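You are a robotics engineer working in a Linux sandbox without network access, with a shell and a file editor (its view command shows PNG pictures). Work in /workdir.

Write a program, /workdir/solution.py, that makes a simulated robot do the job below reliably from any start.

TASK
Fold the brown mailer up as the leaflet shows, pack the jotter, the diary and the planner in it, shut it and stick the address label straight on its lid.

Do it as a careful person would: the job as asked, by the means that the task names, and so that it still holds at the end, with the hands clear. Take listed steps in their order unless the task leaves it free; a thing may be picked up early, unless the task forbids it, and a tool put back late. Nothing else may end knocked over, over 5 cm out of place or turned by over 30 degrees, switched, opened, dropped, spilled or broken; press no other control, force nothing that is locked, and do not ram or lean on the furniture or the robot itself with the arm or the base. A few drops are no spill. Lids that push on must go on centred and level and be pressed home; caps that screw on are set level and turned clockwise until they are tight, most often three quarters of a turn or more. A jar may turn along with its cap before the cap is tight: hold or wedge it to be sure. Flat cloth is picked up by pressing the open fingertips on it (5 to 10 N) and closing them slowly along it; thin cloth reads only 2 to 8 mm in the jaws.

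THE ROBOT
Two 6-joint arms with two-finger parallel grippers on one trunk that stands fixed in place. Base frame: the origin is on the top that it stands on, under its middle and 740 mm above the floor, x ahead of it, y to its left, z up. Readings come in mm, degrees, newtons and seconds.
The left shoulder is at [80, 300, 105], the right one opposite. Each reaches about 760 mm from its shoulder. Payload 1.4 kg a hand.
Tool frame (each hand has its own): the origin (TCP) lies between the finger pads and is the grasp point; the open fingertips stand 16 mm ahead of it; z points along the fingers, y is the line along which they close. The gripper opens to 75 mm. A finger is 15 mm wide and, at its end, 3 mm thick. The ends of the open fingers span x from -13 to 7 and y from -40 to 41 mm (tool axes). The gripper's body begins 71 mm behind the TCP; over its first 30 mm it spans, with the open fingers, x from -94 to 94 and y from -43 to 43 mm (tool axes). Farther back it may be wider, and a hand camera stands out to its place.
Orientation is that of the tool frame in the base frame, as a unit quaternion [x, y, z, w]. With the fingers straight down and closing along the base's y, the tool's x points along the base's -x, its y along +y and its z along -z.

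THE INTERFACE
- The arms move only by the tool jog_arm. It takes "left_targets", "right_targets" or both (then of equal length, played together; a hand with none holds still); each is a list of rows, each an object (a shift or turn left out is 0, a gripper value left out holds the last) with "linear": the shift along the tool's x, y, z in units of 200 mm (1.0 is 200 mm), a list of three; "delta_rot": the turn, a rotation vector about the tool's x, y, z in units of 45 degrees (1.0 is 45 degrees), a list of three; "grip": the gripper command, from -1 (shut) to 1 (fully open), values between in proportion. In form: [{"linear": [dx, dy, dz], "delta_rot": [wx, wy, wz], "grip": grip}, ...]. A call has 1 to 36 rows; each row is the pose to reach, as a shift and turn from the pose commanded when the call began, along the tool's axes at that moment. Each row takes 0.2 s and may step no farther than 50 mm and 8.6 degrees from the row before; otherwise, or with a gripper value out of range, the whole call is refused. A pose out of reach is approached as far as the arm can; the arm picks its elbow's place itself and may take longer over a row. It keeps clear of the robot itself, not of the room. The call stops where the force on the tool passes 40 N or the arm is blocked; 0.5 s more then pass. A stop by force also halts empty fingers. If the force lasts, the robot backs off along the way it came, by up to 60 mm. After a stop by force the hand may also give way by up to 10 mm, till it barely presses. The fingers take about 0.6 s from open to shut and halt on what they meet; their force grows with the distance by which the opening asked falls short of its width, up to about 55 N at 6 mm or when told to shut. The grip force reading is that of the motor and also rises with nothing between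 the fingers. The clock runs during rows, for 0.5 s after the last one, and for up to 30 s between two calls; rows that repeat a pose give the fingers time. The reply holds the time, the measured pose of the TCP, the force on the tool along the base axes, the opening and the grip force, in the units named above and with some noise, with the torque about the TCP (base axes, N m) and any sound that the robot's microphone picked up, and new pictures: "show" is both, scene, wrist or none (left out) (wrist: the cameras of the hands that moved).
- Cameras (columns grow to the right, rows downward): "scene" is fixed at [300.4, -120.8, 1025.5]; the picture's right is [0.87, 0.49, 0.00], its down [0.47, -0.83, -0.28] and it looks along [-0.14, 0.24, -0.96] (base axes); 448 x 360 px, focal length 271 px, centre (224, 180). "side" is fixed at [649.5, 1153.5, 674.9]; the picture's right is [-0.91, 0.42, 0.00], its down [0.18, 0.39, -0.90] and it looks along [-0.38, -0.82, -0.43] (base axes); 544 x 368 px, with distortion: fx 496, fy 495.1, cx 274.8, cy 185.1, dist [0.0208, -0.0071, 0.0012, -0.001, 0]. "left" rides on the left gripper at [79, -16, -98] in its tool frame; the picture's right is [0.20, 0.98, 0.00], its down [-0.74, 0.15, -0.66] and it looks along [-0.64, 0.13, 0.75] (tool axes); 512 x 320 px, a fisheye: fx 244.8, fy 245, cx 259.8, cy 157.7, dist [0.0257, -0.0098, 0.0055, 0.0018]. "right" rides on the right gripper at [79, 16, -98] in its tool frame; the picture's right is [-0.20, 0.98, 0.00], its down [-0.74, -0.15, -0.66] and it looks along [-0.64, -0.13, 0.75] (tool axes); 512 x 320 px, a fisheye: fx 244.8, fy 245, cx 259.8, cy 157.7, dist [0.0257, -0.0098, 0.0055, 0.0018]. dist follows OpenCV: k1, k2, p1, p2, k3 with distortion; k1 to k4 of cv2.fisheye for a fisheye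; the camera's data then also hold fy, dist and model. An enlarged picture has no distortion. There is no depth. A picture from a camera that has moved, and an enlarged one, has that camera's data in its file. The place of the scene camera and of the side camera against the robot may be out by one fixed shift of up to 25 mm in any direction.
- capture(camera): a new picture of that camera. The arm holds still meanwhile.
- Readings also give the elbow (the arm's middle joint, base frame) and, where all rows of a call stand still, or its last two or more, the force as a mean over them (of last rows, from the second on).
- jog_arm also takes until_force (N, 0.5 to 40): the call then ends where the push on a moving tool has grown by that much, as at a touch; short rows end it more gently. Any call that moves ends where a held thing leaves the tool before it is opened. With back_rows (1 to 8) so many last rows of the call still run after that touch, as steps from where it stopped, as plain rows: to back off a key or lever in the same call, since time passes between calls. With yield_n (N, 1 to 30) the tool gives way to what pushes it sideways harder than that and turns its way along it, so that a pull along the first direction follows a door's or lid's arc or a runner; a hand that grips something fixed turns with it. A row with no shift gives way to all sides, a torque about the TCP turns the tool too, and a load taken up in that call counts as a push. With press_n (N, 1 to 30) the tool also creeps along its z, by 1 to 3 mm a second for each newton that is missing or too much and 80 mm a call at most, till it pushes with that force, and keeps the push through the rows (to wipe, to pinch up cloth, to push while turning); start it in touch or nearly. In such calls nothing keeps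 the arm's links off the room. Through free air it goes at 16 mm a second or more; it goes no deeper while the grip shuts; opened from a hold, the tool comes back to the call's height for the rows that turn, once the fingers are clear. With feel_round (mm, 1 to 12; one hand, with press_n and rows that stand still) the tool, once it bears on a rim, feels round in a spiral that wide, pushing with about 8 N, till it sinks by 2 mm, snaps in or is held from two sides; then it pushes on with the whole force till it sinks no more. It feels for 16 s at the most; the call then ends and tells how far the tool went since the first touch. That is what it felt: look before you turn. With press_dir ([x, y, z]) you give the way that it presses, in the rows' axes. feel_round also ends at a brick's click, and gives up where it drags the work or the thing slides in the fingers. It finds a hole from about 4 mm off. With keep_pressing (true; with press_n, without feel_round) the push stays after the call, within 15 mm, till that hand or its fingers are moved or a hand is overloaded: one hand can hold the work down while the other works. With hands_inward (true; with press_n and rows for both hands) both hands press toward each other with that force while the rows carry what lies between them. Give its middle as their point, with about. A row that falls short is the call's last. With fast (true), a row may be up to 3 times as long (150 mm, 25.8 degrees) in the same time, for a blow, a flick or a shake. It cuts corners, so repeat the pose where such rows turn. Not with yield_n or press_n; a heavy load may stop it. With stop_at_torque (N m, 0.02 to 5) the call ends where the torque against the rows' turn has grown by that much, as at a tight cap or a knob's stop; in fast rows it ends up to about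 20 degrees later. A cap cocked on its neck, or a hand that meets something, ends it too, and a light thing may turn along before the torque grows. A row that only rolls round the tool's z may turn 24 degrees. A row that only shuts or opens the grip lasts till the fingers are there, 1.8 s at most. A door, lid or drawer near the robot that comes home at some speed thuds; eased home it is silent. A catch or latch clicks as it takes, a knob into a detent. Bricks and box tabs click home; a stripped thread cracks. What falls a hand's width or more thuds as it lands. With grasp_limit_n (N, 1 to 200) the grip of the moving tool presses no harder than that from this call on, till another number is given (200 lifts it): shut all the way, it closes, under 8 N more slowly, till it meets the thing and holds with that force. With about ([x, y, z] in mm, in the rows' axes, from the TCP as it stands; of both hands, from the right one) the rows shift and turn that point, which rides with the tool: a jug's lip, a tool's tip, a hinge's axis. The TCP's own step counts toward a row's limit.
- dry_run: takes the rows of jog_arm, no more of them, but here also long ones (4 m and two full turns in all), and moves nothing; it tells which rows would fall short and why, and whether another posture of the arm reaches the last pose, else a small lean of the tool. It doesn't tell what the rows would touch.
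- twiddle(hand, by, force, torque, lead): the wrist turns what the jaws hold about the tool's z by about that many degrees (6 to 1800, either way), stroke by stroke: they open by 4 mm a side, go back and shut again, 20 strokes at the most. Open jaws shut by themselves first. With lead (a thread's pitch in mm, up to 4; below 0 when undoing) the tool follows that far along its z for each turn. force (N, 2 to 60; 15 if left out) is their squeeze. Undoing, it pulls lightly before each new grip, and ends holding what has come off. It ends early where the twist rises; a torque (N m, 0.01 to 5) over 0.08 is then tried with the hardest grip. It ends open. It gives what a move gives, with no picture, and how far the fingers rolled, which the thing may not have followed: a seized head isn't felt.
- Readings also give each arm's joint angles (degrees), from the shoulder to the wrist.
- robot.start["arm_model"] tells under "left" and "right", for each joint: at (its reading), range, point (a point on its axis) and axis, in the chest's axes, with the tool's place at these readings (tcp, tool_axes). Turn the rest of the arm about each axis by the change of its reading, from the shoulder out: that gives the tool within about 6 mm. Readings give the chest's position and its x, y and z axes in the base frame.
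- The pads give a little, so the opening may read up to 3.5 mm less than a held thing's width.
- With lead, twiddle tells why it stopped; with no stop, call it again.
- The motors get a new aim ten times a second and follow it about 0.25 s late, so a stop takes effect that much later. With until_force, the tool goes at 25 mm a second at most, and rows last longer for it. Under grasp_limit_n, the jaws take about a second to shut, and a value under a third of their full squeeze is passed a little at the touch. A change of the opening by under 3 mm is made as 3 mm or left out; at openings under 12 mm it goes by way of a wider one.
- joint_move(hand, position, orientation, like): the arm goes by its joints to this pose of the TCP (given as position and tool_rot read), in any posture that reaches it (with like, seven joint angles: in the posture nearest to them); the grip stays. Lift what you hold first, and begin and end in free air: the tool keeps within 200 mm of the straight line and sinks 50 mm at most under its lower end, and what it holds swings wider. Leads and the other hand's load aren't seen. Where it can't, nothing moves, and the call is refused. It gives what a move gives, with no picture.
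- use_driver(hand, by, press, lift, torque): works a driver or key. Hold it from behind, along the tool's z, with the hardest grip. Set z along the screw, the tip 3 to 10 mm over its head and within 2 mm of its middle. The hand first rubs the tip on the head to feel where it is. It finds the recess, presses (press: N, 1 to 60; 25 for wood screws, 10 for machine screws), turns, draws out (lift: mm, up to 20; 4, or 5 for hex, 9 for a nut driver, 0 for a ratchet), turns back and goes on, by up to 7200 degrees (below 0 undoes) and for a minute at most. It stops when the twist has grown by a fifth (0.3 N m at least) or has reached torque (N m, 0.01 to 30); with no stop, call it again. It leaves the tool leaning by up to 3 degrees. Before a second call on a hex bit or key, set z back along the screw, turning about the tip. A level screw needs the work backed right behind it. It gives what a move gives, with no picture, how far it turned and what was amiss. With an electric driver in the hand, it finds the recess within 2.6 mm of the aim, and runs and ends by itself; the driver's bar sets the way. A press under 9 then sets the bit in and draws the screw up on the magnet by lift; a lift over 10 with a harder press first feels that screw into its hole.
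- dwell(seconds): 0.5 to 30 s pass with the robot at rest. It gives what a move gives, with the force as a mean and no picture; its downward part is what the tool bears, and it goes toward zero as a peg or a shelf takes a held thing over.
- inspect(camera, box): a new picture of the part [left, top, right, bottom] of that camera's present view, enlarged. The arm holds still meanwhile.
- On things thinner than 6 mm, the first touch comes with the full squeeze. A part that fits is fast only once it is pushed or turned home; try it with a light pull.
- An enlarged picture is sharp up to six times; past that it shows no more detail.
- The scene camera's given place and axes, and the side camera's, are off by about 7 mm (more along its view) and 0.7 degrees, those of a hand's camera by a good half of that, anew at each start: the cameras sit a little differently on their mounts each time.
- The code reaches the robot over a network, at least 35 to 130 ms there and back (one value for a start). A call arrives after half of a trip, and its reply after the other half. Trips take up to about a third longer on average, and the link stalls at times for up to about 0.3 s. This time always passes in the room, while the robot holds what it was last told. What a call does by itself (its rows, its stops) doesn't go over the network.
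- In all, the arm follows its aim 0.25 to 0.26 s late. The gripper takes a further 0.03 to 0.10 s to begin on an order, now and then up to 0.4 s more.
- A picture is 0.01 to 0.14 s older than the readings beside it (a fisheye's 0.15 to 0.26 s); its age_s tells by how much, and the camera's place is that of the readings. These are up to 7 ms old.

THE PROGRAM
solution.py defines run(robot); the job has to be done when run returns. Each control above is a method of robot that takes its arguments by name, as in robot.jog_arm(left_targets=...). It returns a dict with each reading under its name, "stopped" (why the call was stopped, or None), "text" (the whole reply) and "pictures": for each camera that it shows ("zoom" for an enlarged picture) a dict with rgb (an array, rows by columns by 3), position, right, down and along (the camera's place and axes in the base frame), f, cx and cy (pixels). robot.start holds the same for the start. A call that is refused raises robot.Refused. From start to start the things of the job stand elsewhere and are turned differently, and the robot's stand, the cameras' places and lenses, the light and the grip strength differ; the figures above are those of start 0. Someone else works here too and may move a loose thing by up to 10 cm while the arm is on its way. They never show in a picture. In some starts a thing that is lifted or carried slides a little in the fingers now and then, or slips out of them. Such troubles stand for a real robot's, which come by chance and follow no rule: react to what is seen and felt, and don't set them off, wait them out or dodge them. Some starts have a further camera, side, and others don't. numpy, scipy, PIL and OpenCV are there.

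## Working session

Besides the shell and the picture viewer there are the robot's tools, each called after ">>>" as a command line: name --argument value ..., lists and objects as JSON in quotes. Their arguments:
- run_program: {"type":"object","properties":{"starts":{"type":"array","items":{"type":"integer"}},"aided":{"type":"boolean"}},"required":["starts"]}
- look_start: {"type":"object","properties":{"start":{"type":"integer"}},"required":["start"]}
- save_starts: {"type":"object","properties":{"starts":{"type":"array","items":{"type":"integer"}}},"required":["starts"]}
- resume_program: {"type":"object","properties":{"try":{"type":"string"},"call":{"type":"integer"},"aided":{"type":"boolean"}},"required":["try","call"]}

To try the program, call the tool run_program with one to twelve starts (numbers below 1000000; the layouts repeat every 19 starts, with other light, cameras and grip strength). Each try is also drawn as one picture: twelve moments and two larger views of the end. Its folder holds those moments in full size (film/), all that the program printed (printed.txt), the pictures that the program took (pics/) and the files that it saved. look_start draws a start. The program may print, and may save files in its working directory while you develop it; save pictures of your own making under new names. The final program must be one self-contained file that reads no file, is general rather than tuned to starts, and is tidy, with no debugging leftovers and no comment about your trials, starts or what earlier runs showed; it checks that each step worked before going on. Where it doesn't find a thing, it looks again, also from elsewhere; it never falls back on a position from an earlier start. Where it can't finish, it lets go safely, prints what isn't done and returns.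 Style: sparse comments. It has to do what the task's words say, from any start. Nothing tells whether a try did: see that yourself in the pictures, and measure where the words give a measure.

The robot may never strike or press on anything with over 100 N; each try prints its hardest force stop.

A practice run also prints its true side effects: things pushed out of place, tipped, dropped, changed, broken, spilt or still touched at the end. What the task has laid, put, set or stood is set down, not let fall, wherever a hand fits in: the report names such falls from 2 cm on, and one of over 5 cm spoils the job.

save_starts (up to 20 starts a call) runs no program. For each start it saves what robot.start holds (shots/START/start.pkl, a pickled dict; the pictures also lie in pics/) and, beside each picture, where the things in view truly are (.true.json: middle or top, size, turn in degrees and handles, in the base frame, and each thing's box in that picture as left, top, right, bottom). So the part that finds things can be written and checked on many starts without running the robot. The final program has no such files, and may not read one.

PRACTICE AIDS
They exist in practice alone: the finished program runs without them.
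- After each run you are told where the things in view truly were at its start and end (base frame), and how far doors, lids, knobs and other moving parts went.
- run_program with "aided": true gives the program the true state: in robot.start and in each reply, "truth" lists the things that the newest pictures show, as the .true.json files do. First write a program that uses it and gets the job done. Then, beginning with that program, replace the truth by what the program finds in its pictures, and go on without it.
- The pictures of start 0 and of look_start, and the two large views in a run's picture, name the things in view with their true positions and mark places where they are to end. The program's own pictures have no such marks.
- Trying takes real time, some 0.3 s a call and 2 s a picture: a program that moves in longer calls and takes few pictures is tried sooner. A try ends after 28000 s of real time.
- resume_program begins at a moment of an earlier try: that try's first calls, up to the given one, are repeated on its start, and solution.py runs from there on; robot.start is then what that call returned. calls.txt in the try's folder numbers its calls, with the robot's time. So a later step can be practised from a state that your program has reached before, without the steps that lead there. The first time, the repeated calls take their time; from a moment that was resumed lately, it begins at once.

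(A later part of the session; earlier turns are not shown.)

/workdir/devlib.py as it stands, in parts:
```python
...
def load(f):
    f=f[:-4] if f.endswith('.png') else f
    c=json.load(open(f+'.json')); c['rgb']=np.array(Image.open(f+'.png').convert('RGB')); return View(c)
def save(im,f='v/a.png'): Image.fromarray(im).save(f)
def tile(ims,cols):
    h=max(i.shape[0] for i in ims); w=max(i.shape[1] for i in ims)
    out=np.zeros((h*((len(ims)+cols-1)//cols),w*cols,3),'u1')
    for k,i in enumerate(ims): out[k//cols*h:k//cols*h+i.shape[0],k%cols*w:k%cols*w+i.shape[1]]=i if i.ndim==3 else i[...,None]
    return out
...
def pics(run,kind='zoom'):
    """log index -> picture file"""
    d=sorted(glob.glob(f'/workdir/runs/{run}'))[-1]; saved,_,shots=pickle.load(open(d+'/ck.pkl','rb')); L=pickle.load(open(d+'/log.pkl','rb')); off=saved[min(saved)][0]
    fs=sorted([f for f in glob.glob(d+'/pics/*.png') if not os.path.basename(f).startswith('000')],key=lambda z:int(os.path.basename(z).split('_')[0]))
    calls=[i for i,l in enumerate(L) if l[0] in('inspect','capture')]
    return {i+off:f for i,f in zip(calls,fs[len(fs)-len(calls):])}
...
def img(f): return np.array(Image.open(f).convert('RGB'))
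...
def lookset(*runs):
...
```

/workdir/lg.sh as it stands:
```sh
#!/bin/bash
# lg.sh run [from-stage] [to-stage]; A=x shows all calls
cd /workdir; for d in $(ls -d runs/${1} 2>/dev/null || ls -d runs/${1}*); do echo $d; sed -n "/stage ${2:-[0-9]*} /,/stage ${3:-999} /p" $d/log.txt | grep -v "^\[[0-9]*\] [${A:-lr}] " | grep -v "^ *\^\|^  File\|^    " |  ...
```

View /workdir/v/a.png

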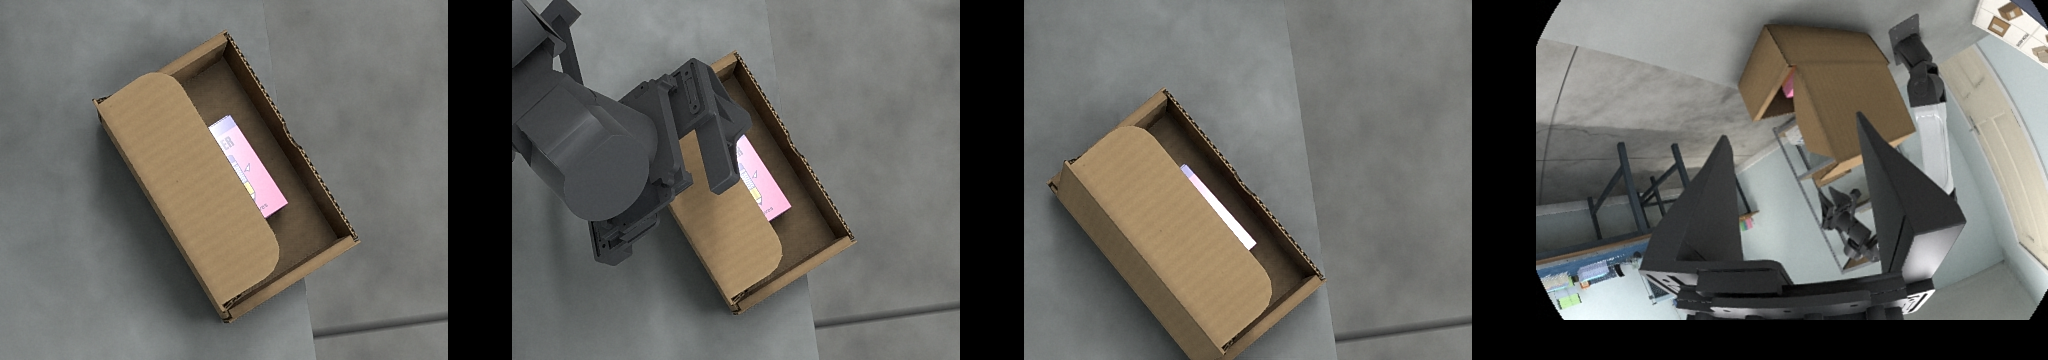

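```bash
cd /workdir; cat > t_x.py <<'E'
from devlib import *
for s in lookset('079','077'):
    if s['stage'].startswith('shut'):
        print(s['run'], s['n'], 'before', {k:round(s['before'][1].get(k,0)) for k in ('lid','tuck','back')}, 'got', {k:round(s['got'][1].get(k,0)) for k in ('lid','tuck','back')}, 'true', {k:round(s['folds'].get(k,0)) for k in ('lid','tuck','back') if k in s['names']})
E
python3 t_x.py; for s in 9 2 13 16; do A=x W=200 N=9 ./lg.sh 079_start$s 26 27; done
```

```text
079_start10 401 before {'lid': 1, 'tuck': 60, 'back': 90} got {'lid': 22, 'tuck': 60, 'back': 90} true {}
079_start10 415 before {'lid': 91, 'tuck': 88, 'back': 90} got {'lid': 91, 'tuck': 88, 'back': 90} true {'lid': 9, 'back': 90}
079_start13 392 before {'lid': -2, 'tuck': 79, 'back': 90} got {'lid': 2, 'tuck': 78, 'back': 90} true {}
079_start13 407 before {'lid': 91, 'tuck': 88, 'back': 90} got {'lid': 91, 'tuck': 88, 'back': 90} true {}
079_start14 399 before {'lid': 0, 'tuck': 79, 'back': 90} got {'lid': 0, 'tuck': 79, 'back': 90} true {}
079_start14 415 before {'lid': 91, 'tuck': 88, 'back': 90} got {'lid': 91, 'tuck': 88, 'back': 90} true {}
079_start15 393 before {'lid': 0, 'tuck': 70, 'back': 90} got {'lid': 0, 'tuck': 70, 'back': 90} true {'lid': -1, 'back': 91}
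079_start15 408 before {'lid': 91, 'tuck': 88, 'back': 90} got {'lid': 91, 'tuck': 88, 'back': 90} true {}
079_start16 405 before {'lid': 3, 'tuck': 79, 'back': 90} got {'lid': 2, 'tuck': 78, 'back': 90} true {}
079_start16 420 before {'lid': 91, 'tuck': 88, 'back': 90} got {'lid': 91, 'tuck': 88, 'back': 90} true {}
079_start17 420 before {'lid': -2, 'tuck': 73, 'back': 90} got {'lid': -2, 'tuck': 74, 'back': 90} true {'lid': -3, 'back': 90}
079_start17 437 before {'lid': 91, 'tuck': 88, 'back': 90} got {'lid': 91, 'tuck': 88, 'back': 90} true {}
079_start2 425 before {'lid': 3, 'tuck': 80, 'back': 90} got {'lid': 3, 'tuck': 78, 'back': 90} true {}
079_start2 440 before {'lid': 91, 'tuck': 88, 'back': 90} got {'lid': 91, 'tuck': 88, 'back': 90} true {}
079_start5 393 before {'lid': -5, 'tuck': 73, 'back': 90} got {'lid': -5, 'tuck': 72, 'back': 90} true {}
079_start5 408 before {'lid': 91, 'tuck': 88, 'back': 90} got {'lid': 91, 'tuck': 88, 'back': 90} true {}
079_start9 393 before {'lid': -1, 'tuck': 76, 'back': 90} got {'lid': 1, 'tuck': 76, 'back': 90} true {}
079_start9 406 before {'lid': 91, 'tuck': 88, 'back': 90} got {'lid': 91, 'tuck': 88, 'back': 90} true {}
077_start7 414 before {'lid': -3, 'tuck': 78, 'back': 90} got {'lid': -4, 'tuck': 77, 'back': 90} true {}
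077_start7 427 before {'lid': 91, 'tuck': 88, 'back': 90} got {'lid': 91, 'tuck': 88, 'back': 90} true {}
runs/079_start9
[391] stage 26 shut 20:42:16
[392] look (292,153,0) 24 f=89 | m4 err (-1,-0,-0) -0 
[393] l 1174.0 [471, 539, 189] e [1, -1, -1] 0 F [-3, -2, -2] o 74.5 
[394] l 1182.6 [316, 163, 262] e [109, 12, 46] 25 F [0, -1, 1] o 74.5 
[395] l 1186.0 [207, 149, 216] e [1, -2, 0] 0 F [1, 0, 1] o 74.5 
[396] in place 4.89 4.86 0.1
[397] l 1187.8 [242, 141, 197] e [1, -1, 1] 0 F [-2, -1, 1] o 74.5 
[398] l 1191.9 [267, 148, 163] e [6, -2, 5] 2 F [0, -1, 4] o 42.3 
[399] l 1197.5 [324, 171, 96] e [3, -5, 4] 2 F [4, 0, 4] o 33.6 
runs/079_start2
[423] stage 26 shut 20:42:14
[424] look (292,151,1) 24 f=89 | m4 err (-0,0,-1) 1 
[425] l 1203.2 [469, 540, 191] e [-1, 0, 1] 0 F [2, 1, 2] o 74.8 
[426] l 1211.5 [315, -103, 305] e [104, -253, 90] 75 F [2, -2, 1] o 74.8 
[427] l 1216.1 [211, 149, 216] e [0, -1, 0] 1 F [0, -1, 2] o 74.8 
[428] in place 4.83 4.84 0.2
[429] l 1218.0 [245, 141, 197] e [0, 0, 2] 0 F [-1, 0, 2] o 74.8 
[430] l 1222.7 [271, 146, 164] e [7, -3, 8] 2 F [-3, 0, 1] o 42.8 
[431] ! 1226.7 [321, 169, 110] e [0, -6, 19] 9 F [-1, -2, 0] o 39.3 {'stopped': 'stopped in row 18 (left hand): the held thing left the tool; the commanded pose is now the'}
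runs/079_start13
[390] stage 26 shut 20:41:40
[391] look (291,152,0) 21 f=89 | m3 err (-0,-1,-0) -0 
[392] l 1147.1 [468, 539, 187] e [-2, -1, -3] 0 F [2, 1, 1] o 74.9 
[393] l 1155.3 [309, 78, 279] e [100, -75, 63] 65 F [1, -1, 2] o 74.9 
[394] l 1158.8 [209, 153, 218] e [0, 0, 2] 0 F [0, -1, 0] o 74.9 
[395] in place 3.57 3.57 0.1
[396] l 1160.7 [241, 143, 197] e [0, 0, 2] 0 F [0, 0, 2] o 74.9 
[397] l 1165.4 [269, 149, 163] e [7, -1, 6] 2 F [0, -1, 3] o 43.5 
[398] ! 1168.3 [310, 163, 133] e [-12, -10, 41] 6 F [-2, 0, 1] o 40.0 {'stopped': 'stopped in row 12 (left hand): the held thing left the tool; the commanded pose is now the'}
runs/079_start16
[403] stage 26 shut 20:41:33
[404] look (292,150,0) 23 f=90 | m4 err (0,2,-0) 0 
[405] l 1168.7 [471, 540, 190] e [1, 0, 0] 0 F [2, 1, 1] o 75.0 
[406] l 1176.7 [262, 103, 257] e [51, -49, 41] 45 F [1, 0, 0] o 75.0 
[407] l 1179.9 [211, 152, 215] e [0, 0, -1] 1 F [0, -1, 1] o 75.0 
[408] in place 5.00 5.07 0.1
[409] l 1181.4 [244, 143, 195] e [0, 1, 0] 0 F [0, 1, 1] o 75.0 
[410] l 1185.6 [269, 149, 162] e [6, -1, 5] 2 F [-1, 2, 4] o 41.6 
[411] ! 1189.8 [321, 173, 103] e [0, -2, 12] 12 F [-3, -1, 3] o 38.9 {'stopped': 'stopped in row 19 (left hand): the held thing left the tool; the commanded pose is now the'}
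```

```bash
cd /workdir && cat > t_x.py <<'E'
import pickle
L=pickle.load(open('runs/079_start10/log.pkl','rb'))
for i in (404,406,407):
    n,kw,r=L[i]; print(i,n,{k:(v if 'targets' not in k else len(v)) for k,v in kw.items()}); print(r['text'][:900]); print({k:v for k,v in r.items() if k not in('text','truth','pictures') and not k.startswith(('right','chest'))})
E
python3 t_x.py
```

```text
404 jog_arm {'left_targets': 2}
clock: 1190.3
left_position: [259.2, 170.3, 213.5]
left_tool_rot: [0.58, 0.718, 0.094, 0.373]
left_contact_force: [1.4, -1.3, 4.5]
left_torque: [-0.08, 0.04, 0.01]
left_opening: 74.6
left_grip_force: 0.0
left_joint angles: [51.9, -35.7, 0.0, 119.8, 54.1, 108.9, -33.3]
left_elbow: [-23.0, 406.0, 319.0]
right_position: [494.4, -276.5, 193.8]
right_tool_rot: [-0.042, 0.95, 0.007, 0.309]
right_contact_force: [-0.3, -0.9, 0.5]
right_torque: [0.0, 0.0, -0.02]
right_opening: 60.3
right_grip_force: 0.0
right_joint angles: [3.1, 13.7, 0.0, 78.0, 52.3, 89.6, -1.8]
right_elbow: [143.0, -295.0, 360.9]
left joints allow a turn about the tool's z of: [90.0, -170.0]
chest position: [0.1, 0.2, 105.0]
chest axes: [[1.0, 0.0, 0.0], [0.0, 1.0, 0.0], [0.0, 0.0, 1.0]]
{'stopped': None, 'clock': 1190.3, 'left_position': [259.2, 170.3, 213.5], 'left_tool_rot': [0.58, 0.718, 0.094, 0.373], 'left_contact_force': [1.4, -1.3, 4.5], 'left_torque': [-0.08, 0.04, 0.01], 'left_opening': 74.6, 'left_grip_force': 0.0, 'left_joint angles': [51.9, -35.7, 0.0, 119.8, 54.1, 108.9, -33.3], 'left_elbow': [-23.0, 406.0, 319.0], "left joints allow a turn about the tool's z of": [90.0, -170.0]}
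406 jog_arm {'left_targets': 4}
clock: 1192.0
left_position: [292.6, 170.6, 195.3]
left_tool_rot: [0.577, 0.709, 0.137, 0.382]
left_contact_force: [0.1, 4.5, 13.9]
left_torque: [-0.04, 0.47, -0.21]
left_opening: 73.8
left_grip_force: 0.1
left_joint angles: [47.5, -33.0, 0.0, 125.2, 43.6, 110.5, -39.1]
left_elbow: [-24.0, 391.1, 327.0]
right_position: [494.4, -276.5, 193.8]
right_tool_rot: [-0.042, 0.95, 0.007, 0.309]
right_contact_force: [0.7, -0.8, -0.3]
right_torque: [0.03, 0.0, 0.0]
right_opening: 60.3
right_grip_force: 0.0
right_joint angles: [3.1, 13.7, 0.0, 78.0, 52.3, 89.6, -1.8]
right_elbow: [143.0, -295.0, 360.9]
left joints allow a turn about the tool's z of: [80.0, -170.0]
chest position: [0.1, 0.2, 105.0]
chest axes: [[1.0, 0.0, 0.0001], [0.0, 1.0, 0.0001], [-0.0001, -0.0001, 1.0]]
{'stopped': None, 'clock': 1192.0, 'left_position': [292.6, 170.6, 195.3], 'left_tool_rot': [0.577, 0.709, 0.137, 0.382], 'left_contact_force': [0.1, 4.5, 13.9], 'left_torque': [-0.04, 0.47, -0.21], 'left_opening': 73.8, 'left_grip_force': 0.1, 'left_joint angles': [47.5, -33.0, 0.0, 125.2, 43.6, 110.5, -39.1], 'left_elbow': [-24.0, 391.1, 327.0], "left joints allow a turn about the tool's z of": [80.0, -170.0]}
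407 jog_arm {'left_targets': 18}
clock: 1196.2
left_position: [282.4, 166.9, 136.0]
left_tool_rot: [0.542, 0.8, -0.122, 0.227]
left_contact_force: [-0.2, 0.4, -0.1]
left_torque: [-0.03, -0.05, 0.04]
left_opening: 40.3
left_grip_force: 0.1
left_joint angles: [25.7, -18.4, 0.0, 119.1, 54.6, 72.6, -38.7]
left_elbow: [3.1, 326.9, 356.0]
right_position: [494.4, -276.5, 193.8]
right_tool_rot: [-0.042, 0.95, 0.007, 0.309]
right_contact_force: [0.7, 0.8, 0.4]
right_torque: [-0.02, -0.02, -0.05]
right_opening: 60.3
right_grip_force: 0.1
right_joint angles: [3.1, 13.7, 0.0, 78.0, 52.3, 89.6, -1.8]
right_elbow: [143.0, -295.0, 360.9]
left joints allow a turn about the tool's z of: [80.0, -170.0]
chest position: [0.1, 0.2, 105.0]
chest axes: [[1.0, 0.0, 0.0], [0.0, 1.0, 0.0], [0.0, 0.0, 1.0]]
{'stopped': None, 'clock': 1196.2, 'left_position': [282.4, 166.9, 136.0], 'left_tool_rot': [0.542, 0.8, -0.122, 0.227], 'left_contact_force': [-0.2, 0.4, -0.1], 'left_torque': [-0.03, -0.05, 0.04], 'left_opening': 40.3, 'left_grip_force': 0.1, 'left_joint angles': [25.7, -18.4, 0.0, 119.1, 54.6, 72.6, -38.7], 'left_elbow': [3.1, 326.9, 356.0], "left joints allow a turn about the tool's z of": [80.0, -170.0]}
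```

```bash
cd /workdir && A=x W=230 N=40 ./lg.sh 079_start3 10 12; for s in 5 14; do grep -n "force on\|N or\|stopped" runs/079_start$s/log.txt | grep -v "held thing" | cut -c1-220; done; grep -h "stopped" runs/079_start*/log.txt | grep -v "held thing" | cut -c1-220
```

```text
runs/079_start3
[191] stage 10 right_back[-1] 20:32:56
[192] l 572.8 [330, 228, 46] e [2, 1, 0] 1 F [2, 0, 1] o 2.2 
[193] look (276,145,1) 5 f=86 b=70 o-=47 | m5 err (-1,0,-1) 0 
[194] r 578.8 [145, -34, 152] e [-1, -1, 0] 1 F [1, 1, 0] o 0.0 
[195] r 582.7 [230, 6, 141] e [-3, -1, 0] 1 F [-2, -3, 0] o 0.0 
[196] r 584.7 [172, -31, 164] e [1, 0, -1] 0 F [0, 1, -1] o 0.0 
[197] r 590.5 [500, -270, 192] e [0, 0, 2] 0 F [-2, 0, -1] o 0.0 
[198] l 593.6 [359, 184, 47] e [1, 1, 1] 1 F [0, 0, 0] o 2.2 
[199] l 594.6 [359, 184, 47] e [1, 1, 0] 1 F [2, -1, 1] o 30.2 
[200] look (265,155,0) -35 f=85 fe-=97 b=86 l=-6 | m9 err (0,0,-0) 0 
[201] l 596.2 [359, 186, 46] e [1, 0, 0] 1 F [2, -1, 0] o 30.2 
[202] l 597.1 [359, 186, 47] e [1, 1, 1] 0 F [-1, 0, 0] o 2.2 
[203] l 598.1 [358, 185, 47] e [1, 0, 0] 0 F [4, -1, 4] o 2.2 
[204] l 599.0 [358, 185, 46] e [1, 0, 2] 1 F [4, -1, 7] o 2.2 
[204] stage 11 roll_side[-1] 20:33:24
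[205] look (266,155,0) -35 f=90 fe-=97 b=84 l=-6 | m9 err (0,0,-0) 0 
[206] r 608.9 [212, -81, 43] e [45, -67, -25] 28 F [0, 1, -1] o 0.0 
[207] r 610.8 [167, -15, 66] e [-1, -1, -2] 1 F [1, 1, -3] o 0.0 
[208] r 611.8 [167, -13, 68] e [0, 1, 0] 0 F [0, 0, 1] o 0.0 
[209] r 614.8 [220, 64, 110] e [-2, -1, -3] 1 F [-2, -3, -1] o 0.0 
[210] r 617.3 [215, 56, 89] e [1, 4, 6] 1 F [-1, -3, 2] o 53.2 
[211] r 624.5 [222, 73, 40] e [0, 4, 3] 1 F [1, 3, 7] o 10.1 
[212] ! 625.3 [221, 73, 41] e [-1, 4, 4] 2 F [-1, 0, 1] o 8.4 {'stopped': 'stopped in row 1 (left hand): the force on the tool passed its limit at 40 N (the readings'}
[212] ^^^^^
<run_path>.Trouble: the right arm: stopped in row 1 (left hand): the force on the tool passed its limit at 40 N (the readings are from after the stop); the commanded pose is now the measured one
 20:33:52
252:[256] ! 764.4 [238, 55, 47] e [2, -1, 28] 2 F [-2, -2, 15] o 8.9 {'stopped': 'stopped in row 10 (right hand): the force on the tool passed its limit at 41 N (the readin'}
39:[53] ! 125.3 [289, -190, 29] e [-12, -23, 10] 6 F [3, 1, -1] o 0.0 {'stopped': 'stopped in row 1 (right hand): the force on the tool passed its limit at 40 N (the reading'}
[445] ! 1315.3 [227, 127, 72] e [93, 108, -43] 42 F [1, -2, 5] o 0.0 {'stopped': 'stopped in row 5 (left hand): the arm was blocked (forearm on something outside); the comm', 'hardest press of bas': '39 N'}
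[356] ! 998.5 [343, -390, 78] e [55, 21, 14] 18 F [4, 1, 3] o 14.0 {'stopped': 'stopped in row 3 (right hand): the arm was blocked (hand on something outside); the comman'}
[360] ! 1008.4 [342, -400, 76] e [54, 11, 12] 16 F [2, 0, 4] o 11.3 {'stopped': 'stopped in row 2 (right hand): the force on the tool passed its limit at 47 N (the reading'}
[363] ! 1017.2 [325, -370, 82] e [36, 42, 18] 19 F [0, 3, 4] o 8.5 {'stopped': 'stopped in row 3 (right hand): the force on the tool passed its limit at 42 N (the reading'}
[367] ! 1031.4 [352, -419, 84] e [63, -5, 20] 16 F [0, 3, 11] o 13.1 {'stopped': 'stopped in row 3 (right hand): the force on the tool passed its limit at 43 N (the reading'}
[53] ! 125.3 [289, -190, 29] e [-12, -23, 10] 6 F [3, 1, -1] o 0.0 {'stopped': 'stopped in row 1 (right hand): the force on the tool passed its limit at 40 N (the reading'}
[212] ! 625.3 [221, 73, 41] e [-1, 4, 4] 2 F [-1, 0, 1] o 8.4 {'stopped': 'stopped in row 1 (left hand): the force on the tool passed its limit at 40 N (the readings'}
<run_path>.Trouble: the right arm: stopped in row 1 (left hand): the force on the tool passed its limit at 40 N (the readings are from after the stop); the commanded pose is now the measured one
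[256] ! 764.4 [238, 55, 47] e [2, -1, 28] 2 F [-2, -2, 15] o 8.9 {'stopped': 'stopped in row 10 (right hand): the force on the tool passed its limit at 41 N (the readin'}
```

```bash
cd /workdir && A=x W=200 N=400 ./lg.sh 079_start14 1 2 | sed -n 1,32p; A=x W=200 N=40 ./lg.sh 079_start5 17 18;
```

```text
runs/079_start14
[43] stage 1 clear_table 20:28:16
[44] find jotter 0.63 (-3,-3,0) 1
[45] find diary 0.67 (-0,-4,0) 3
[46] find planner 0.61 (-3,-3,0) 2
[47] r 116.8 [290, 30, 168] e [0, 0, -2] 0 F [2, 2, 1] o 74.9 
[48] clutter 1.18 [267.0, -332.0] None
[49] r 120.3 [303, -167, 79] e [1, 0, 0] 0 F [-2, -1, -1] o 74.9 
[50] sight jotter 0.82 [0.0, 0.0] (-3,-3,0) 1
[51] r 121.7 [300, -167, 65] e [-1, 0, 1] 0 F [2, 0, 0] o 74.9 
[52] r 124.0 [298, -169, 28] e [-3, -1, 9] 1 F [3, 2, 25] o 74.9 
[53] ! 125.3 [289, -190, 29] e [-12, -23, 10] 6 F [3, 1, -1] o 0.0 {'stopped': 'stopped in row 1 (right hand): the force on the tool passed its limit at 40 N (the reading'}
[54] r 126.3 [290, -189, 29] e [0, 1, 0] 0 F [-1, -1, 0] o 15.0 
[55] r 127.6 [290, -190, 64] e [0, 1, 0] 0 F [2, 1, 0] o 15.0 
[56] find jotter 0.12 False
[57] r 131.2 [500, -270, 191] e [0, 0, 1] 0 F [-4, -1, -2] o 15.0 
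[58] find jotter 0.59 (-4,-4,0) -0
[59] r 132.8 [499, -271, 190] e [-1, -1, 0] 0 F [-2, 0, 0] o 74.9 
[60] r 135.7 [328, -230, 79] e [1, 0, 0] 0 F [3, 0, -1] o 74.9 
[61] sight jotter 0.81 [1.5, 1.5] (-2,-3,0) -0
[62] r 137.1 [324, -229, 65] e [-1, 0, 1] 0 F [0, 0, 1] o 74.9 
[63] r 139.3 [324, -229, 19] e [-1, 0, 0] 0 F [1, 0, 1] o 74.9 
[64] r 140.9 [324, -229, 19] e [-1, 0, 0] 0 F [1, -1, 0] o 53.1 
[65] r 145.7 [351, -229, 63] e [0, -1, -1] 1 F [-2, 0, -1] o 53.1 
[66] r 147.8 [350, -229, 19] e [-1, -1, 0] 1 F [0, 0, 1] o 53.1 
[67] r 148.8 [350, -229, 19] e [-1, -1, 0] 0 F [1, 0, 0] o 60.2 
[68] r 150.1 [350, -228, 63] e [-1, 0, -1] 1 F [-1, 0, -2] o 60.2 
[69] r 151.2 [350, -228, 63] e [-1, 0, -1] 1 F [-1, 0, -2] o 74.9 
[70] r 155.8 [195, -152, 79] e [0, 1, 0] 0 F [0, 0, 0] o 74.9 
[71] sight diary 0.86 [-2.5, 1.5] (-3,-2,0) 1
[72] r 157.1 [193, -156, 64] e [0, -1, 0] 0 F [0, 1, 1] o 74.9 
[73] r 159.4 [193, -156, 19] e [0, -1, 0] 0 F [0, 1, 0] o 74.9 
runs/079_start5
[248] stage 17 roll_side[1] 20:36:12
[249] look (268,147,0) 168 f=90 b=91 l=-9 o+=46 | m7 err (0,0,-0) 0 b=-9 l=9
[250] r 746.4 [213, -42, 67] e [-1, -1, 0] 1 F [0, 0, 0] o 0.0 
[251] r 749.5 [232, 50, 112] e [-1, -2, -1] 0 F [0, -3, 0] o 0.0 
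[252] r 752.0 [230, 37, 83] e [0, -2, 0] 0 F [-2, -3, 2] o 52.8 
[253] r 759.3 [236, 58, 48] e [1, 1, 11] 1 F [0, 0, 16] o 12.0 
[254] r 760.4 [236, 57, 48] e [0, 0, 10] 1 F [1, 1, 16] o 8.6 
[255] r 761.8 [236, 57, 48] e [0, 0, 10] 1 F [0, 0, 16] o 8.6 
[256] ! 764.4 [238, 55, 47] e [2, -1, 28] 2 F [-2, -2, 15] o 8.9 {'stopped': 'stopped in row 10 (right hand): the force on the tool passed its limit at 41 N (the readin'}
[257] r 765.5 [238, 56, 42] e [0, 1, -5] 0 F [0, -1, 2] o 19.9 
[258] ! 768.0 [236, 57, 31] e [0, 1, -7] 1 F [0, -1, 1] o 8.9 {'stopped': 'stopped in row 4 (right hand): the held thing left the tool; the commanded pose is now the', 'heard': 'click, click'}
[259] r 768.8 [235, 54, 34] e [-1, -2, -3] 1 F [0, 0, -4] o 8.9 
[260] r 770.2 [235, 54, 35] e [-1, -3, -3] 1 F [0, 1, -4] o 8.9 
[261] r 772.9 [236, 57, 28] e [0, 0, 9] 1 F [0, 2, 19] o 8.9 
[262] r 773.9 [235, 55, 20] e [-1, -1, 1] 0 F [1, 1, 1] o 19.9 
[263] r 775.8 [235, 56, 106] e [-1, -1, -2] 0 F [0, -2, -2] o 19.9 
[264] l 777.2 [225, 226, 47] e [-1, 1, 3] 0 F [0, 0, 0] o 52.1 
[265] l 778.6 [229, 245, 97] e [-1, 0, 2] 0 F [2, -2, 1] o 52.1 
[266] r 787.1 [499, -268, 190] e [-1, 2, 0] 1 F [1, 0, 1] o 19.9 
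[267] r 787.9 [499, -269, 190] e [-1, 1, 0] 0 F [2, 0, 1] o 19.9 
[268] look (268,147,0) 169 f=90 b=91 l=-9 t+=79 | m6 err (-0,0,-0) 0 
[268] stage 18 set_for_packing 20:36:57
```

```bash
cd /workdir && A=x W=260 N=60 ./lg.sh 079_start6 15 18; A=x W=200 N=60 ./lg.sh 079_start17 21 22
```

```text
runs/079_start6
[281] stage 15 raise_flap[1] 20:36:06
[282] l 816.4 [215, 240, 53] e [2, 1, 0] 1 F [0, 1, 10] o 2.2 
[283] r 822.4 [282, -119, 70] e [-1, 3, 1] 1 F [0, 0, -3] o 0.0 
[284] r 823.4 [283, -122, 68] e [0, -1, 0] 0 F [-2, 1, 0] o 0.0 
[285] r 826.1 [280, -53, 43] e [-1, -2, 0] 0 F [0, -1, 2] o 0.0 
[286] l 827.9 [216, 227, 47] e [3, 0, 1] 1 F [-2, 2, 10] o 2.2 
[287] r 834.2 [283, 51, 112] e [6, -8, -3] 3 F [0, -9, 2] o 0.0 
[288] r 836.2 [283, -78, 90] e [2, -1, 2] 1 F [1, 1, -2] o 0.0 
[289] look (281,165,0) -175 f=88 b=89 o+=44 | m8 err (-1,-1,-0) -1 
[289] stage 16 right_back[1] 20:36:29
[290] l 838.6 [221, 226, 48] e [-3, -1, 1] 1 F [-3, -2, 9] o 2.2 
[291] look (263,146,0) 169 f=89 b=89 o+=44 | m8 err (-1,-1,-0) -1 
[292] r 841.5 [314, -44, 155] e [0, 0, -2] 1 F [4, 0, 1] o 0.0 
[293] r 844.7 [284, 2, 136] e [2, -1, -2] 1 F [3, 0, 1] o 0.0 
[294] r 846.9 [326, -46, 150] e [0, 1, -3] 1 F [3, 2, 0] o 0.0 
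[295] l 847.9 [223, 224, 46] e [-1, -3, -1] 1 F [-1, 0, 1] o 30.2 
[296] look (261,145,0) 168 f=91 b=91 o+=43 | m9 err (-1,-0,-0) -1 
[297] l 849.2 [220, 224, 45] e [1, -1, -1] 1 F [-1, 2, -1] o 30.2 
[298] l 850.3 [219, 225, 47] e [0, 0, 0] 0 F [1, -1, 0] o 30.2 
[299] l 851.3 [219, 225, 47] e [0, 0, 0] 0 F [-1, -1, 0] o 2.2 
[300] l 852.1 [219, 225, 46] e [0, 0, 2] 0 F [1, 0, 4] o 2.2 
[300] stage 17 roll_side[1] 20:36:45
[301] look (260,146,0) 168 f=90 b=91 o+=43 | m8 err (-0,1,-0) -0 
[302] r 859.5 [203, -43, 67] e [0, -2, 0] 0 F [2, -1, 2] o 0.0 
[303] r 862.5 [225, 46, 108] e [0, -6, -6] 2 F [0, -3, 0] o 0.0 
[304] r 864.5 [220, 35, 84] e [-1, -2, 1] 0 F [0, -1, 2] o 50.2 
[305] ! 872.2 [232, 65, 46] e [5, 9, 8] 4 F [0, 0, 4] o 9.5 {'stopped': 'stopped in row 33 (right hand): the held thing left the tool; the commanded pose is now th'}
[306] r 873.1 [231, 63, 43] e [3, 7, 6] 3 F [-1, 5, 16] o 8.9 
[307] r 874.5 [231, 63, 43] e [3, 7, 5] 2 F [-1, 1, 12] o 9.6 
[308] ! 877.1 [231, 63, 25] e [4, 7, 6] 2 F [-1, 0, 12] o 9.8 {'heard': 'click, click'}
[309] ! 878.9 [232, 63, 26] e [4, 8, 7] 3 F [0, 1, -1] o 20.5 {'right ': "row 1 (row 1: the arm can't take that pose from this posture; short by 0.0 mm and 3.0 degr"}
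[309]    step(*args)
<run_path>.Trouble: the right arm: row 1 (row 1: the arm can't take that pose from this posture; short by 0.0 mm and 3.0 degrees)
 20:37:15
runs/079_start17
[314] stage 21 pack['planner', 2] 20:37:52
[315] r 913.8 [504, -258, 192] e [4, 12, 2] 2 F [5, 1, 2] o 60.1 
[316] r 914.5 [500, -271, 192] e [0, -1, 2] 1 F [5, 0, 3] o 60.1 
[317] r 915.5 [499, -271, 190] e [-1, -1, 0] 0 F [2, 0, 1] o 60.1 
[318] look (272,80,0) -158 f=90 b=90 l=-9 t+=84 | m8 err (0,-0,-0) -0 
[319] r 917.1 [499, -271, 190] e [-1, -1, 0] 0 F [0, -1, 1] o 75.0 
[320] r 923.2 [310, -421, 81] e [1, -1, 2] 0 F [2, -1, 1] o 75.0 
[321] sight planner 0.80 [2.5, -4.0] (-1,-3,0) -1
[322] r 924.6 [310, -405, 64] e [-2, 1, 0] 0 F [-3, 0, -1] o 75.0 
[323] r 926.8 [309, -405, 19] e [-2, 1, 0] 0 F [0, 0, 1] o 75.0 
[324] r 928.0 [309, -405, 18] e [-2, 1, -1] 0 F [-1, 0, 0] o 0.0 
[325] r 929.0 [309, -404, 18] e [-2, 2, -1] 0 F [-1, 0, 1] o 15.0 
[326] r 930.8 [310, -405, 101] e [-2, 1, -3] 0 F [0, 0, -2] o 15.0 
[327] r 935.6 [498, -270, 193] e [-2, 0, 3] 1 F [2, 0, 2] o 15.0 
[328] r 936.7 [501, -270, 189] e [1, 0, -1] 0 F [1, -1, 0] o 15.0 
[329] look (272,80,0) -158 f=90 b=90 l=-9 t+=84 | m8 err (0,-0,-0) -0 
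[330] find planner 0.68 (12,22,0) 89
[331] r 946.9 [245, -346, 64] e [1, 1, 0] 0 F [1, 0, 0] o 15.0 
[332] r 948.2 [244, -346, 34] e [0, 1, 0] 0 F [0, 0, 2] o 15.0 
[333] r 952.2 [267, -277, 30] e [-6, -4, -4] 2 F [-3, -3, 10] o 14.8 
[334] r 953.4 [272, -273, 62] e [6, 4, -3] 2 F [2, -1, -1] o 15.0 
[335] r 954.7 [272, -272, 63] e [6, 4, -3] 2 F [-1, -1, -1] o 75.0 
[336] r 956.6 [267, -288, 79] e [0, 1, 0] 0 F [-3, 0, -2] o 75.0 
[337] sight planner 0.75 [-16.0, 15.0] (-4,-2,0) -178
[338] r 961.1 [255, -321, 65] e [1, -1, 1] 1 F [0, 0, 0] o 75.0 
[339] r 963.3 [255, -321, 20] e [1, -1, 1] 1 F [0, 1, 2] o 75.0 
[340] r 964.8 [255, -321, 20] e [1, -1, 1] 0 F [0, 1, -1] o 53.5 
[341] r 972.8 [196, 20, 104] e [-66, -73, 0] 29 F [0, -3, -1] o 53.5 
[342] r 975.4 [261, 94, 104] e [-2, 0, 0] 0 F [0, 2, 0] o 53.5 
[343] r 976.4 [262, 93, 104] e [-1, 0, 0] 0 F [0, 2, 0] o 53.5 
[344] in place 13.26 13.25 0.7
[345] r 978.6 [263, 93, 56] e [0, -1, 1] 1 F [-3, -7, -2] o 53.3 
[346] r 979.6 [263, 93, 56] e [0, -1, 1] 1 F [0, -1, 0] o 60.3 
[347] r 981.0 [263, 92, 103] e [1, -2, -1] 0 F [3, 6, 1] o 60.3 
[348] packed planner 0.79 (2,0,0) -2
[348] stage 22 fold_tuck 20:38:41
```

```bash
cd /workdir && cat > t_x.py <<'E'
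from devlib import *
P=pics('079_start17')
print([k for k in P if 315<k<345])
ims=[img(P[k]) for k in (321,330,337)]
save(tile(ims,3))
L=pickle.load(open('runs/079_start17/log.pkl','rb'))
for i in range(314,345):
    for t in L[i][2].get('truth',[]):
        if t['name'] in('planner','spare roller'): print(i,t['name'],t['centre'],t['yaw'],t.get('size'))
E
python3 t_x.py
```

```text
[318, 321, 329, 330, 337, 344]
314 planner [301.0, -427.0, 8.0] 1.0 [54.0, 85.0, 16.0]
315 planner [301.0, -427.0, 8.0] 1.0 [54.0, 85.0, 16.0]
315 spare roller [208.0, -300.0, 17.0] 90.0 [32.0, 32.0, 34.0]
316 planner [301.0, -427.0, 8.0] 1.0 [54.0, 85.0, 16.0]
316 spare roller [208.0, -300.0, 17.0] 90.0 [32.0, 32.0, 34.0]
317 planner [301.0, -427.0, 8.0] 1.0 [54.0, 85.0, 16.0]
317 spare roller [208.0, -300.0, 17.0] 90.0 [32.0, 32.0, 34.0]
318 planner [301.0, -427.0, 8.0] 1.0 [54.0, 85.0, 16.0]
318 spare roller [208.0, -300.0, 17.0] 90.0 [32.0, 32.0, 34.0]
319 planner [301.0, -427.0, 8.0] 1.0 [54.0, 85.0, 16.0]
319 spare roller [208.0, -300.0, 17.0] 90.0 [32.0, 32.0, 34.0]
320 planner [301.0, -427.0, 8.0] 1.0 [54.0, 85.0, 16.0]
320 spare roller [208.0, -300.0, 17.0] 90.0 [32.0, 32.0, 34.0]
321 planner [301.0, -427.0, 8.0] 1.0 [54.0, 85.0, 16.0]
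321 spare roller [208.0, -300.0, 17.0] 90.0 [32.0, 32.0, 34.0]
322 planner [241.0, -389.0, 8.0] -1.0 [54.0, 85.0, 16.0]
322 spare roller [208.0, -300.0, 17.0] 90.0 [32.0, 32.0, 34.0]
323 planner [223.0, -378.0, 8.0] -1.0 [54.0, 85.0, 16.0]
323 spare roller [208.0, -300.0, 17.0] 90.0 [32.0, 32.0, 34.0]
324 planner [223.0, -378.0, 8.0] -1.0 [54.0, 85.0, 16.0]
324 spare roller [208.0, -300.0, 17.0] 90.0 [32.0, 32.0, 34.0]
325 planner [223.0, -378.0, 8.0] -1.0 [54.0, 85.0, 16.0]
325 spare roller [208.0, -300.0, 17.0] 90.0 [32.0, 32.0, 34.0]
326 planner [223.0, -378.0, 8.0] -1.0 [54.0, 85.0, 16.0]
326 spare roller [208.0, -300.0, 17.0] 90.0 [32.0, 32.0, 34.0]
327 planner [223.0, -378.0, 8.0] -1.0 [54.0, 85.0, 16.0]
327 spare roller [208.0, -300.0, 17.0] 90.0 [32.0, 32.0, 34.0]
328 planner [223.0, -378.0, 8.0] -1.0 [54.0, 85.0, 16.0]
328 spare roller [208.0, -300.0, 17.0] 90.0 [32.0, 32.0, 34.0]
329 planner [223.0, -378.0, 8.0] -1.0 [54.0, 85.0, 16.0]
329 spare roller [208.0, -300.0, 17.0] 90.0 [32.0, 32.0, 34.0]
330 planner [223.0, -378.0, 8.0] -1.0 [54.0, 85.0, 16.0]
330 spare roller [208.0, -300.0, 17.0] 90.0 [32.0, 32.0, 34.0]
331 planner [223.0, -378.0, 8.0] -1.0 [54.0, 85.0, 16.0]
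331 spare roller [208.0, -300.0, 17.0] 90.0 [32.0, 32.0, 34.0]
332 planner [223.0, -378.0, 8.0] -1.0 [54.0, 85.0, 16.0]
332 spare roller [208.0, -300.0, 17.0] 90.0 [32.0, 32.0, 34.0]
333 planner [245.0, -311.0, 8.0] 0.0 [54.0, 85.0, 16.0]
333 spare roller [212.0, -254.0, 17.0] 127.0 [32.0, 32.0, 34.0]
334 planner [246.0, -310.0, 8.0] 0.0 [54.0, 85.0, 16.0]
334 spare roller [212.0, -253.0, 17.0] 127.0 [32.0, 32.0, 34.0]
335 planner [246.0, -310.0, 8.0] 0.0 [54.0, 85.0, 16.0]
335 spare roller [212.0, -253.0, 17.0] 127.0 [32.0, 32.0, 34.0]
336 planner [246.0, -310.0, 8.0] 0.0 [54.0, 85.0, 16.0]
336 spare roller [212.0, -253.0, 17.0] 127.0 [32.0, 32.0, 34.0]
337 planner [246.0, -310.0, 8.0] 0.0 [54.0, 85.0, 16.0]
337 spare roller [212.0, -253.0, 17.0] 127.0 [32.0, 32.0, 34.0]
338 planner [246.0, -310.0, 8.0] 0.0 [54.0, 85.0, 16.0]
338 spare roller [212.0, -253.0, 17.0] 127.0 [32.0, 32.0, 34.0]
339 planner [246.0, -310.0, 8.0] 0.0 [54.0, 85.0, 16.0]
339 spare roller [212.0, -253.0, 17.0] 127.0 [32.0, 32.0, 34.0]
340 planner [245.0, -310.0, 8.0] 0.0 [54.0, 85.0, 16.0]
340 spare roller [212.0, -253.0, 17.0] 127.0 [32.0, 32.0, 34.0]
341 planner [186.0, -5.0, 93.0] 173.0 [54.0, 85.0, 16.0]
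342 planner [257.0, 72.0, 91.0] -161.0 [54.0, 85.0, 16.0]
343 planner [258.0, 71.0, 90.0] -160.0 [54.0, 85.0, 16.0]
344 planner [258.0, 71.0, 90.0] -160.0 [54.0, 85.0, 16.0]
```

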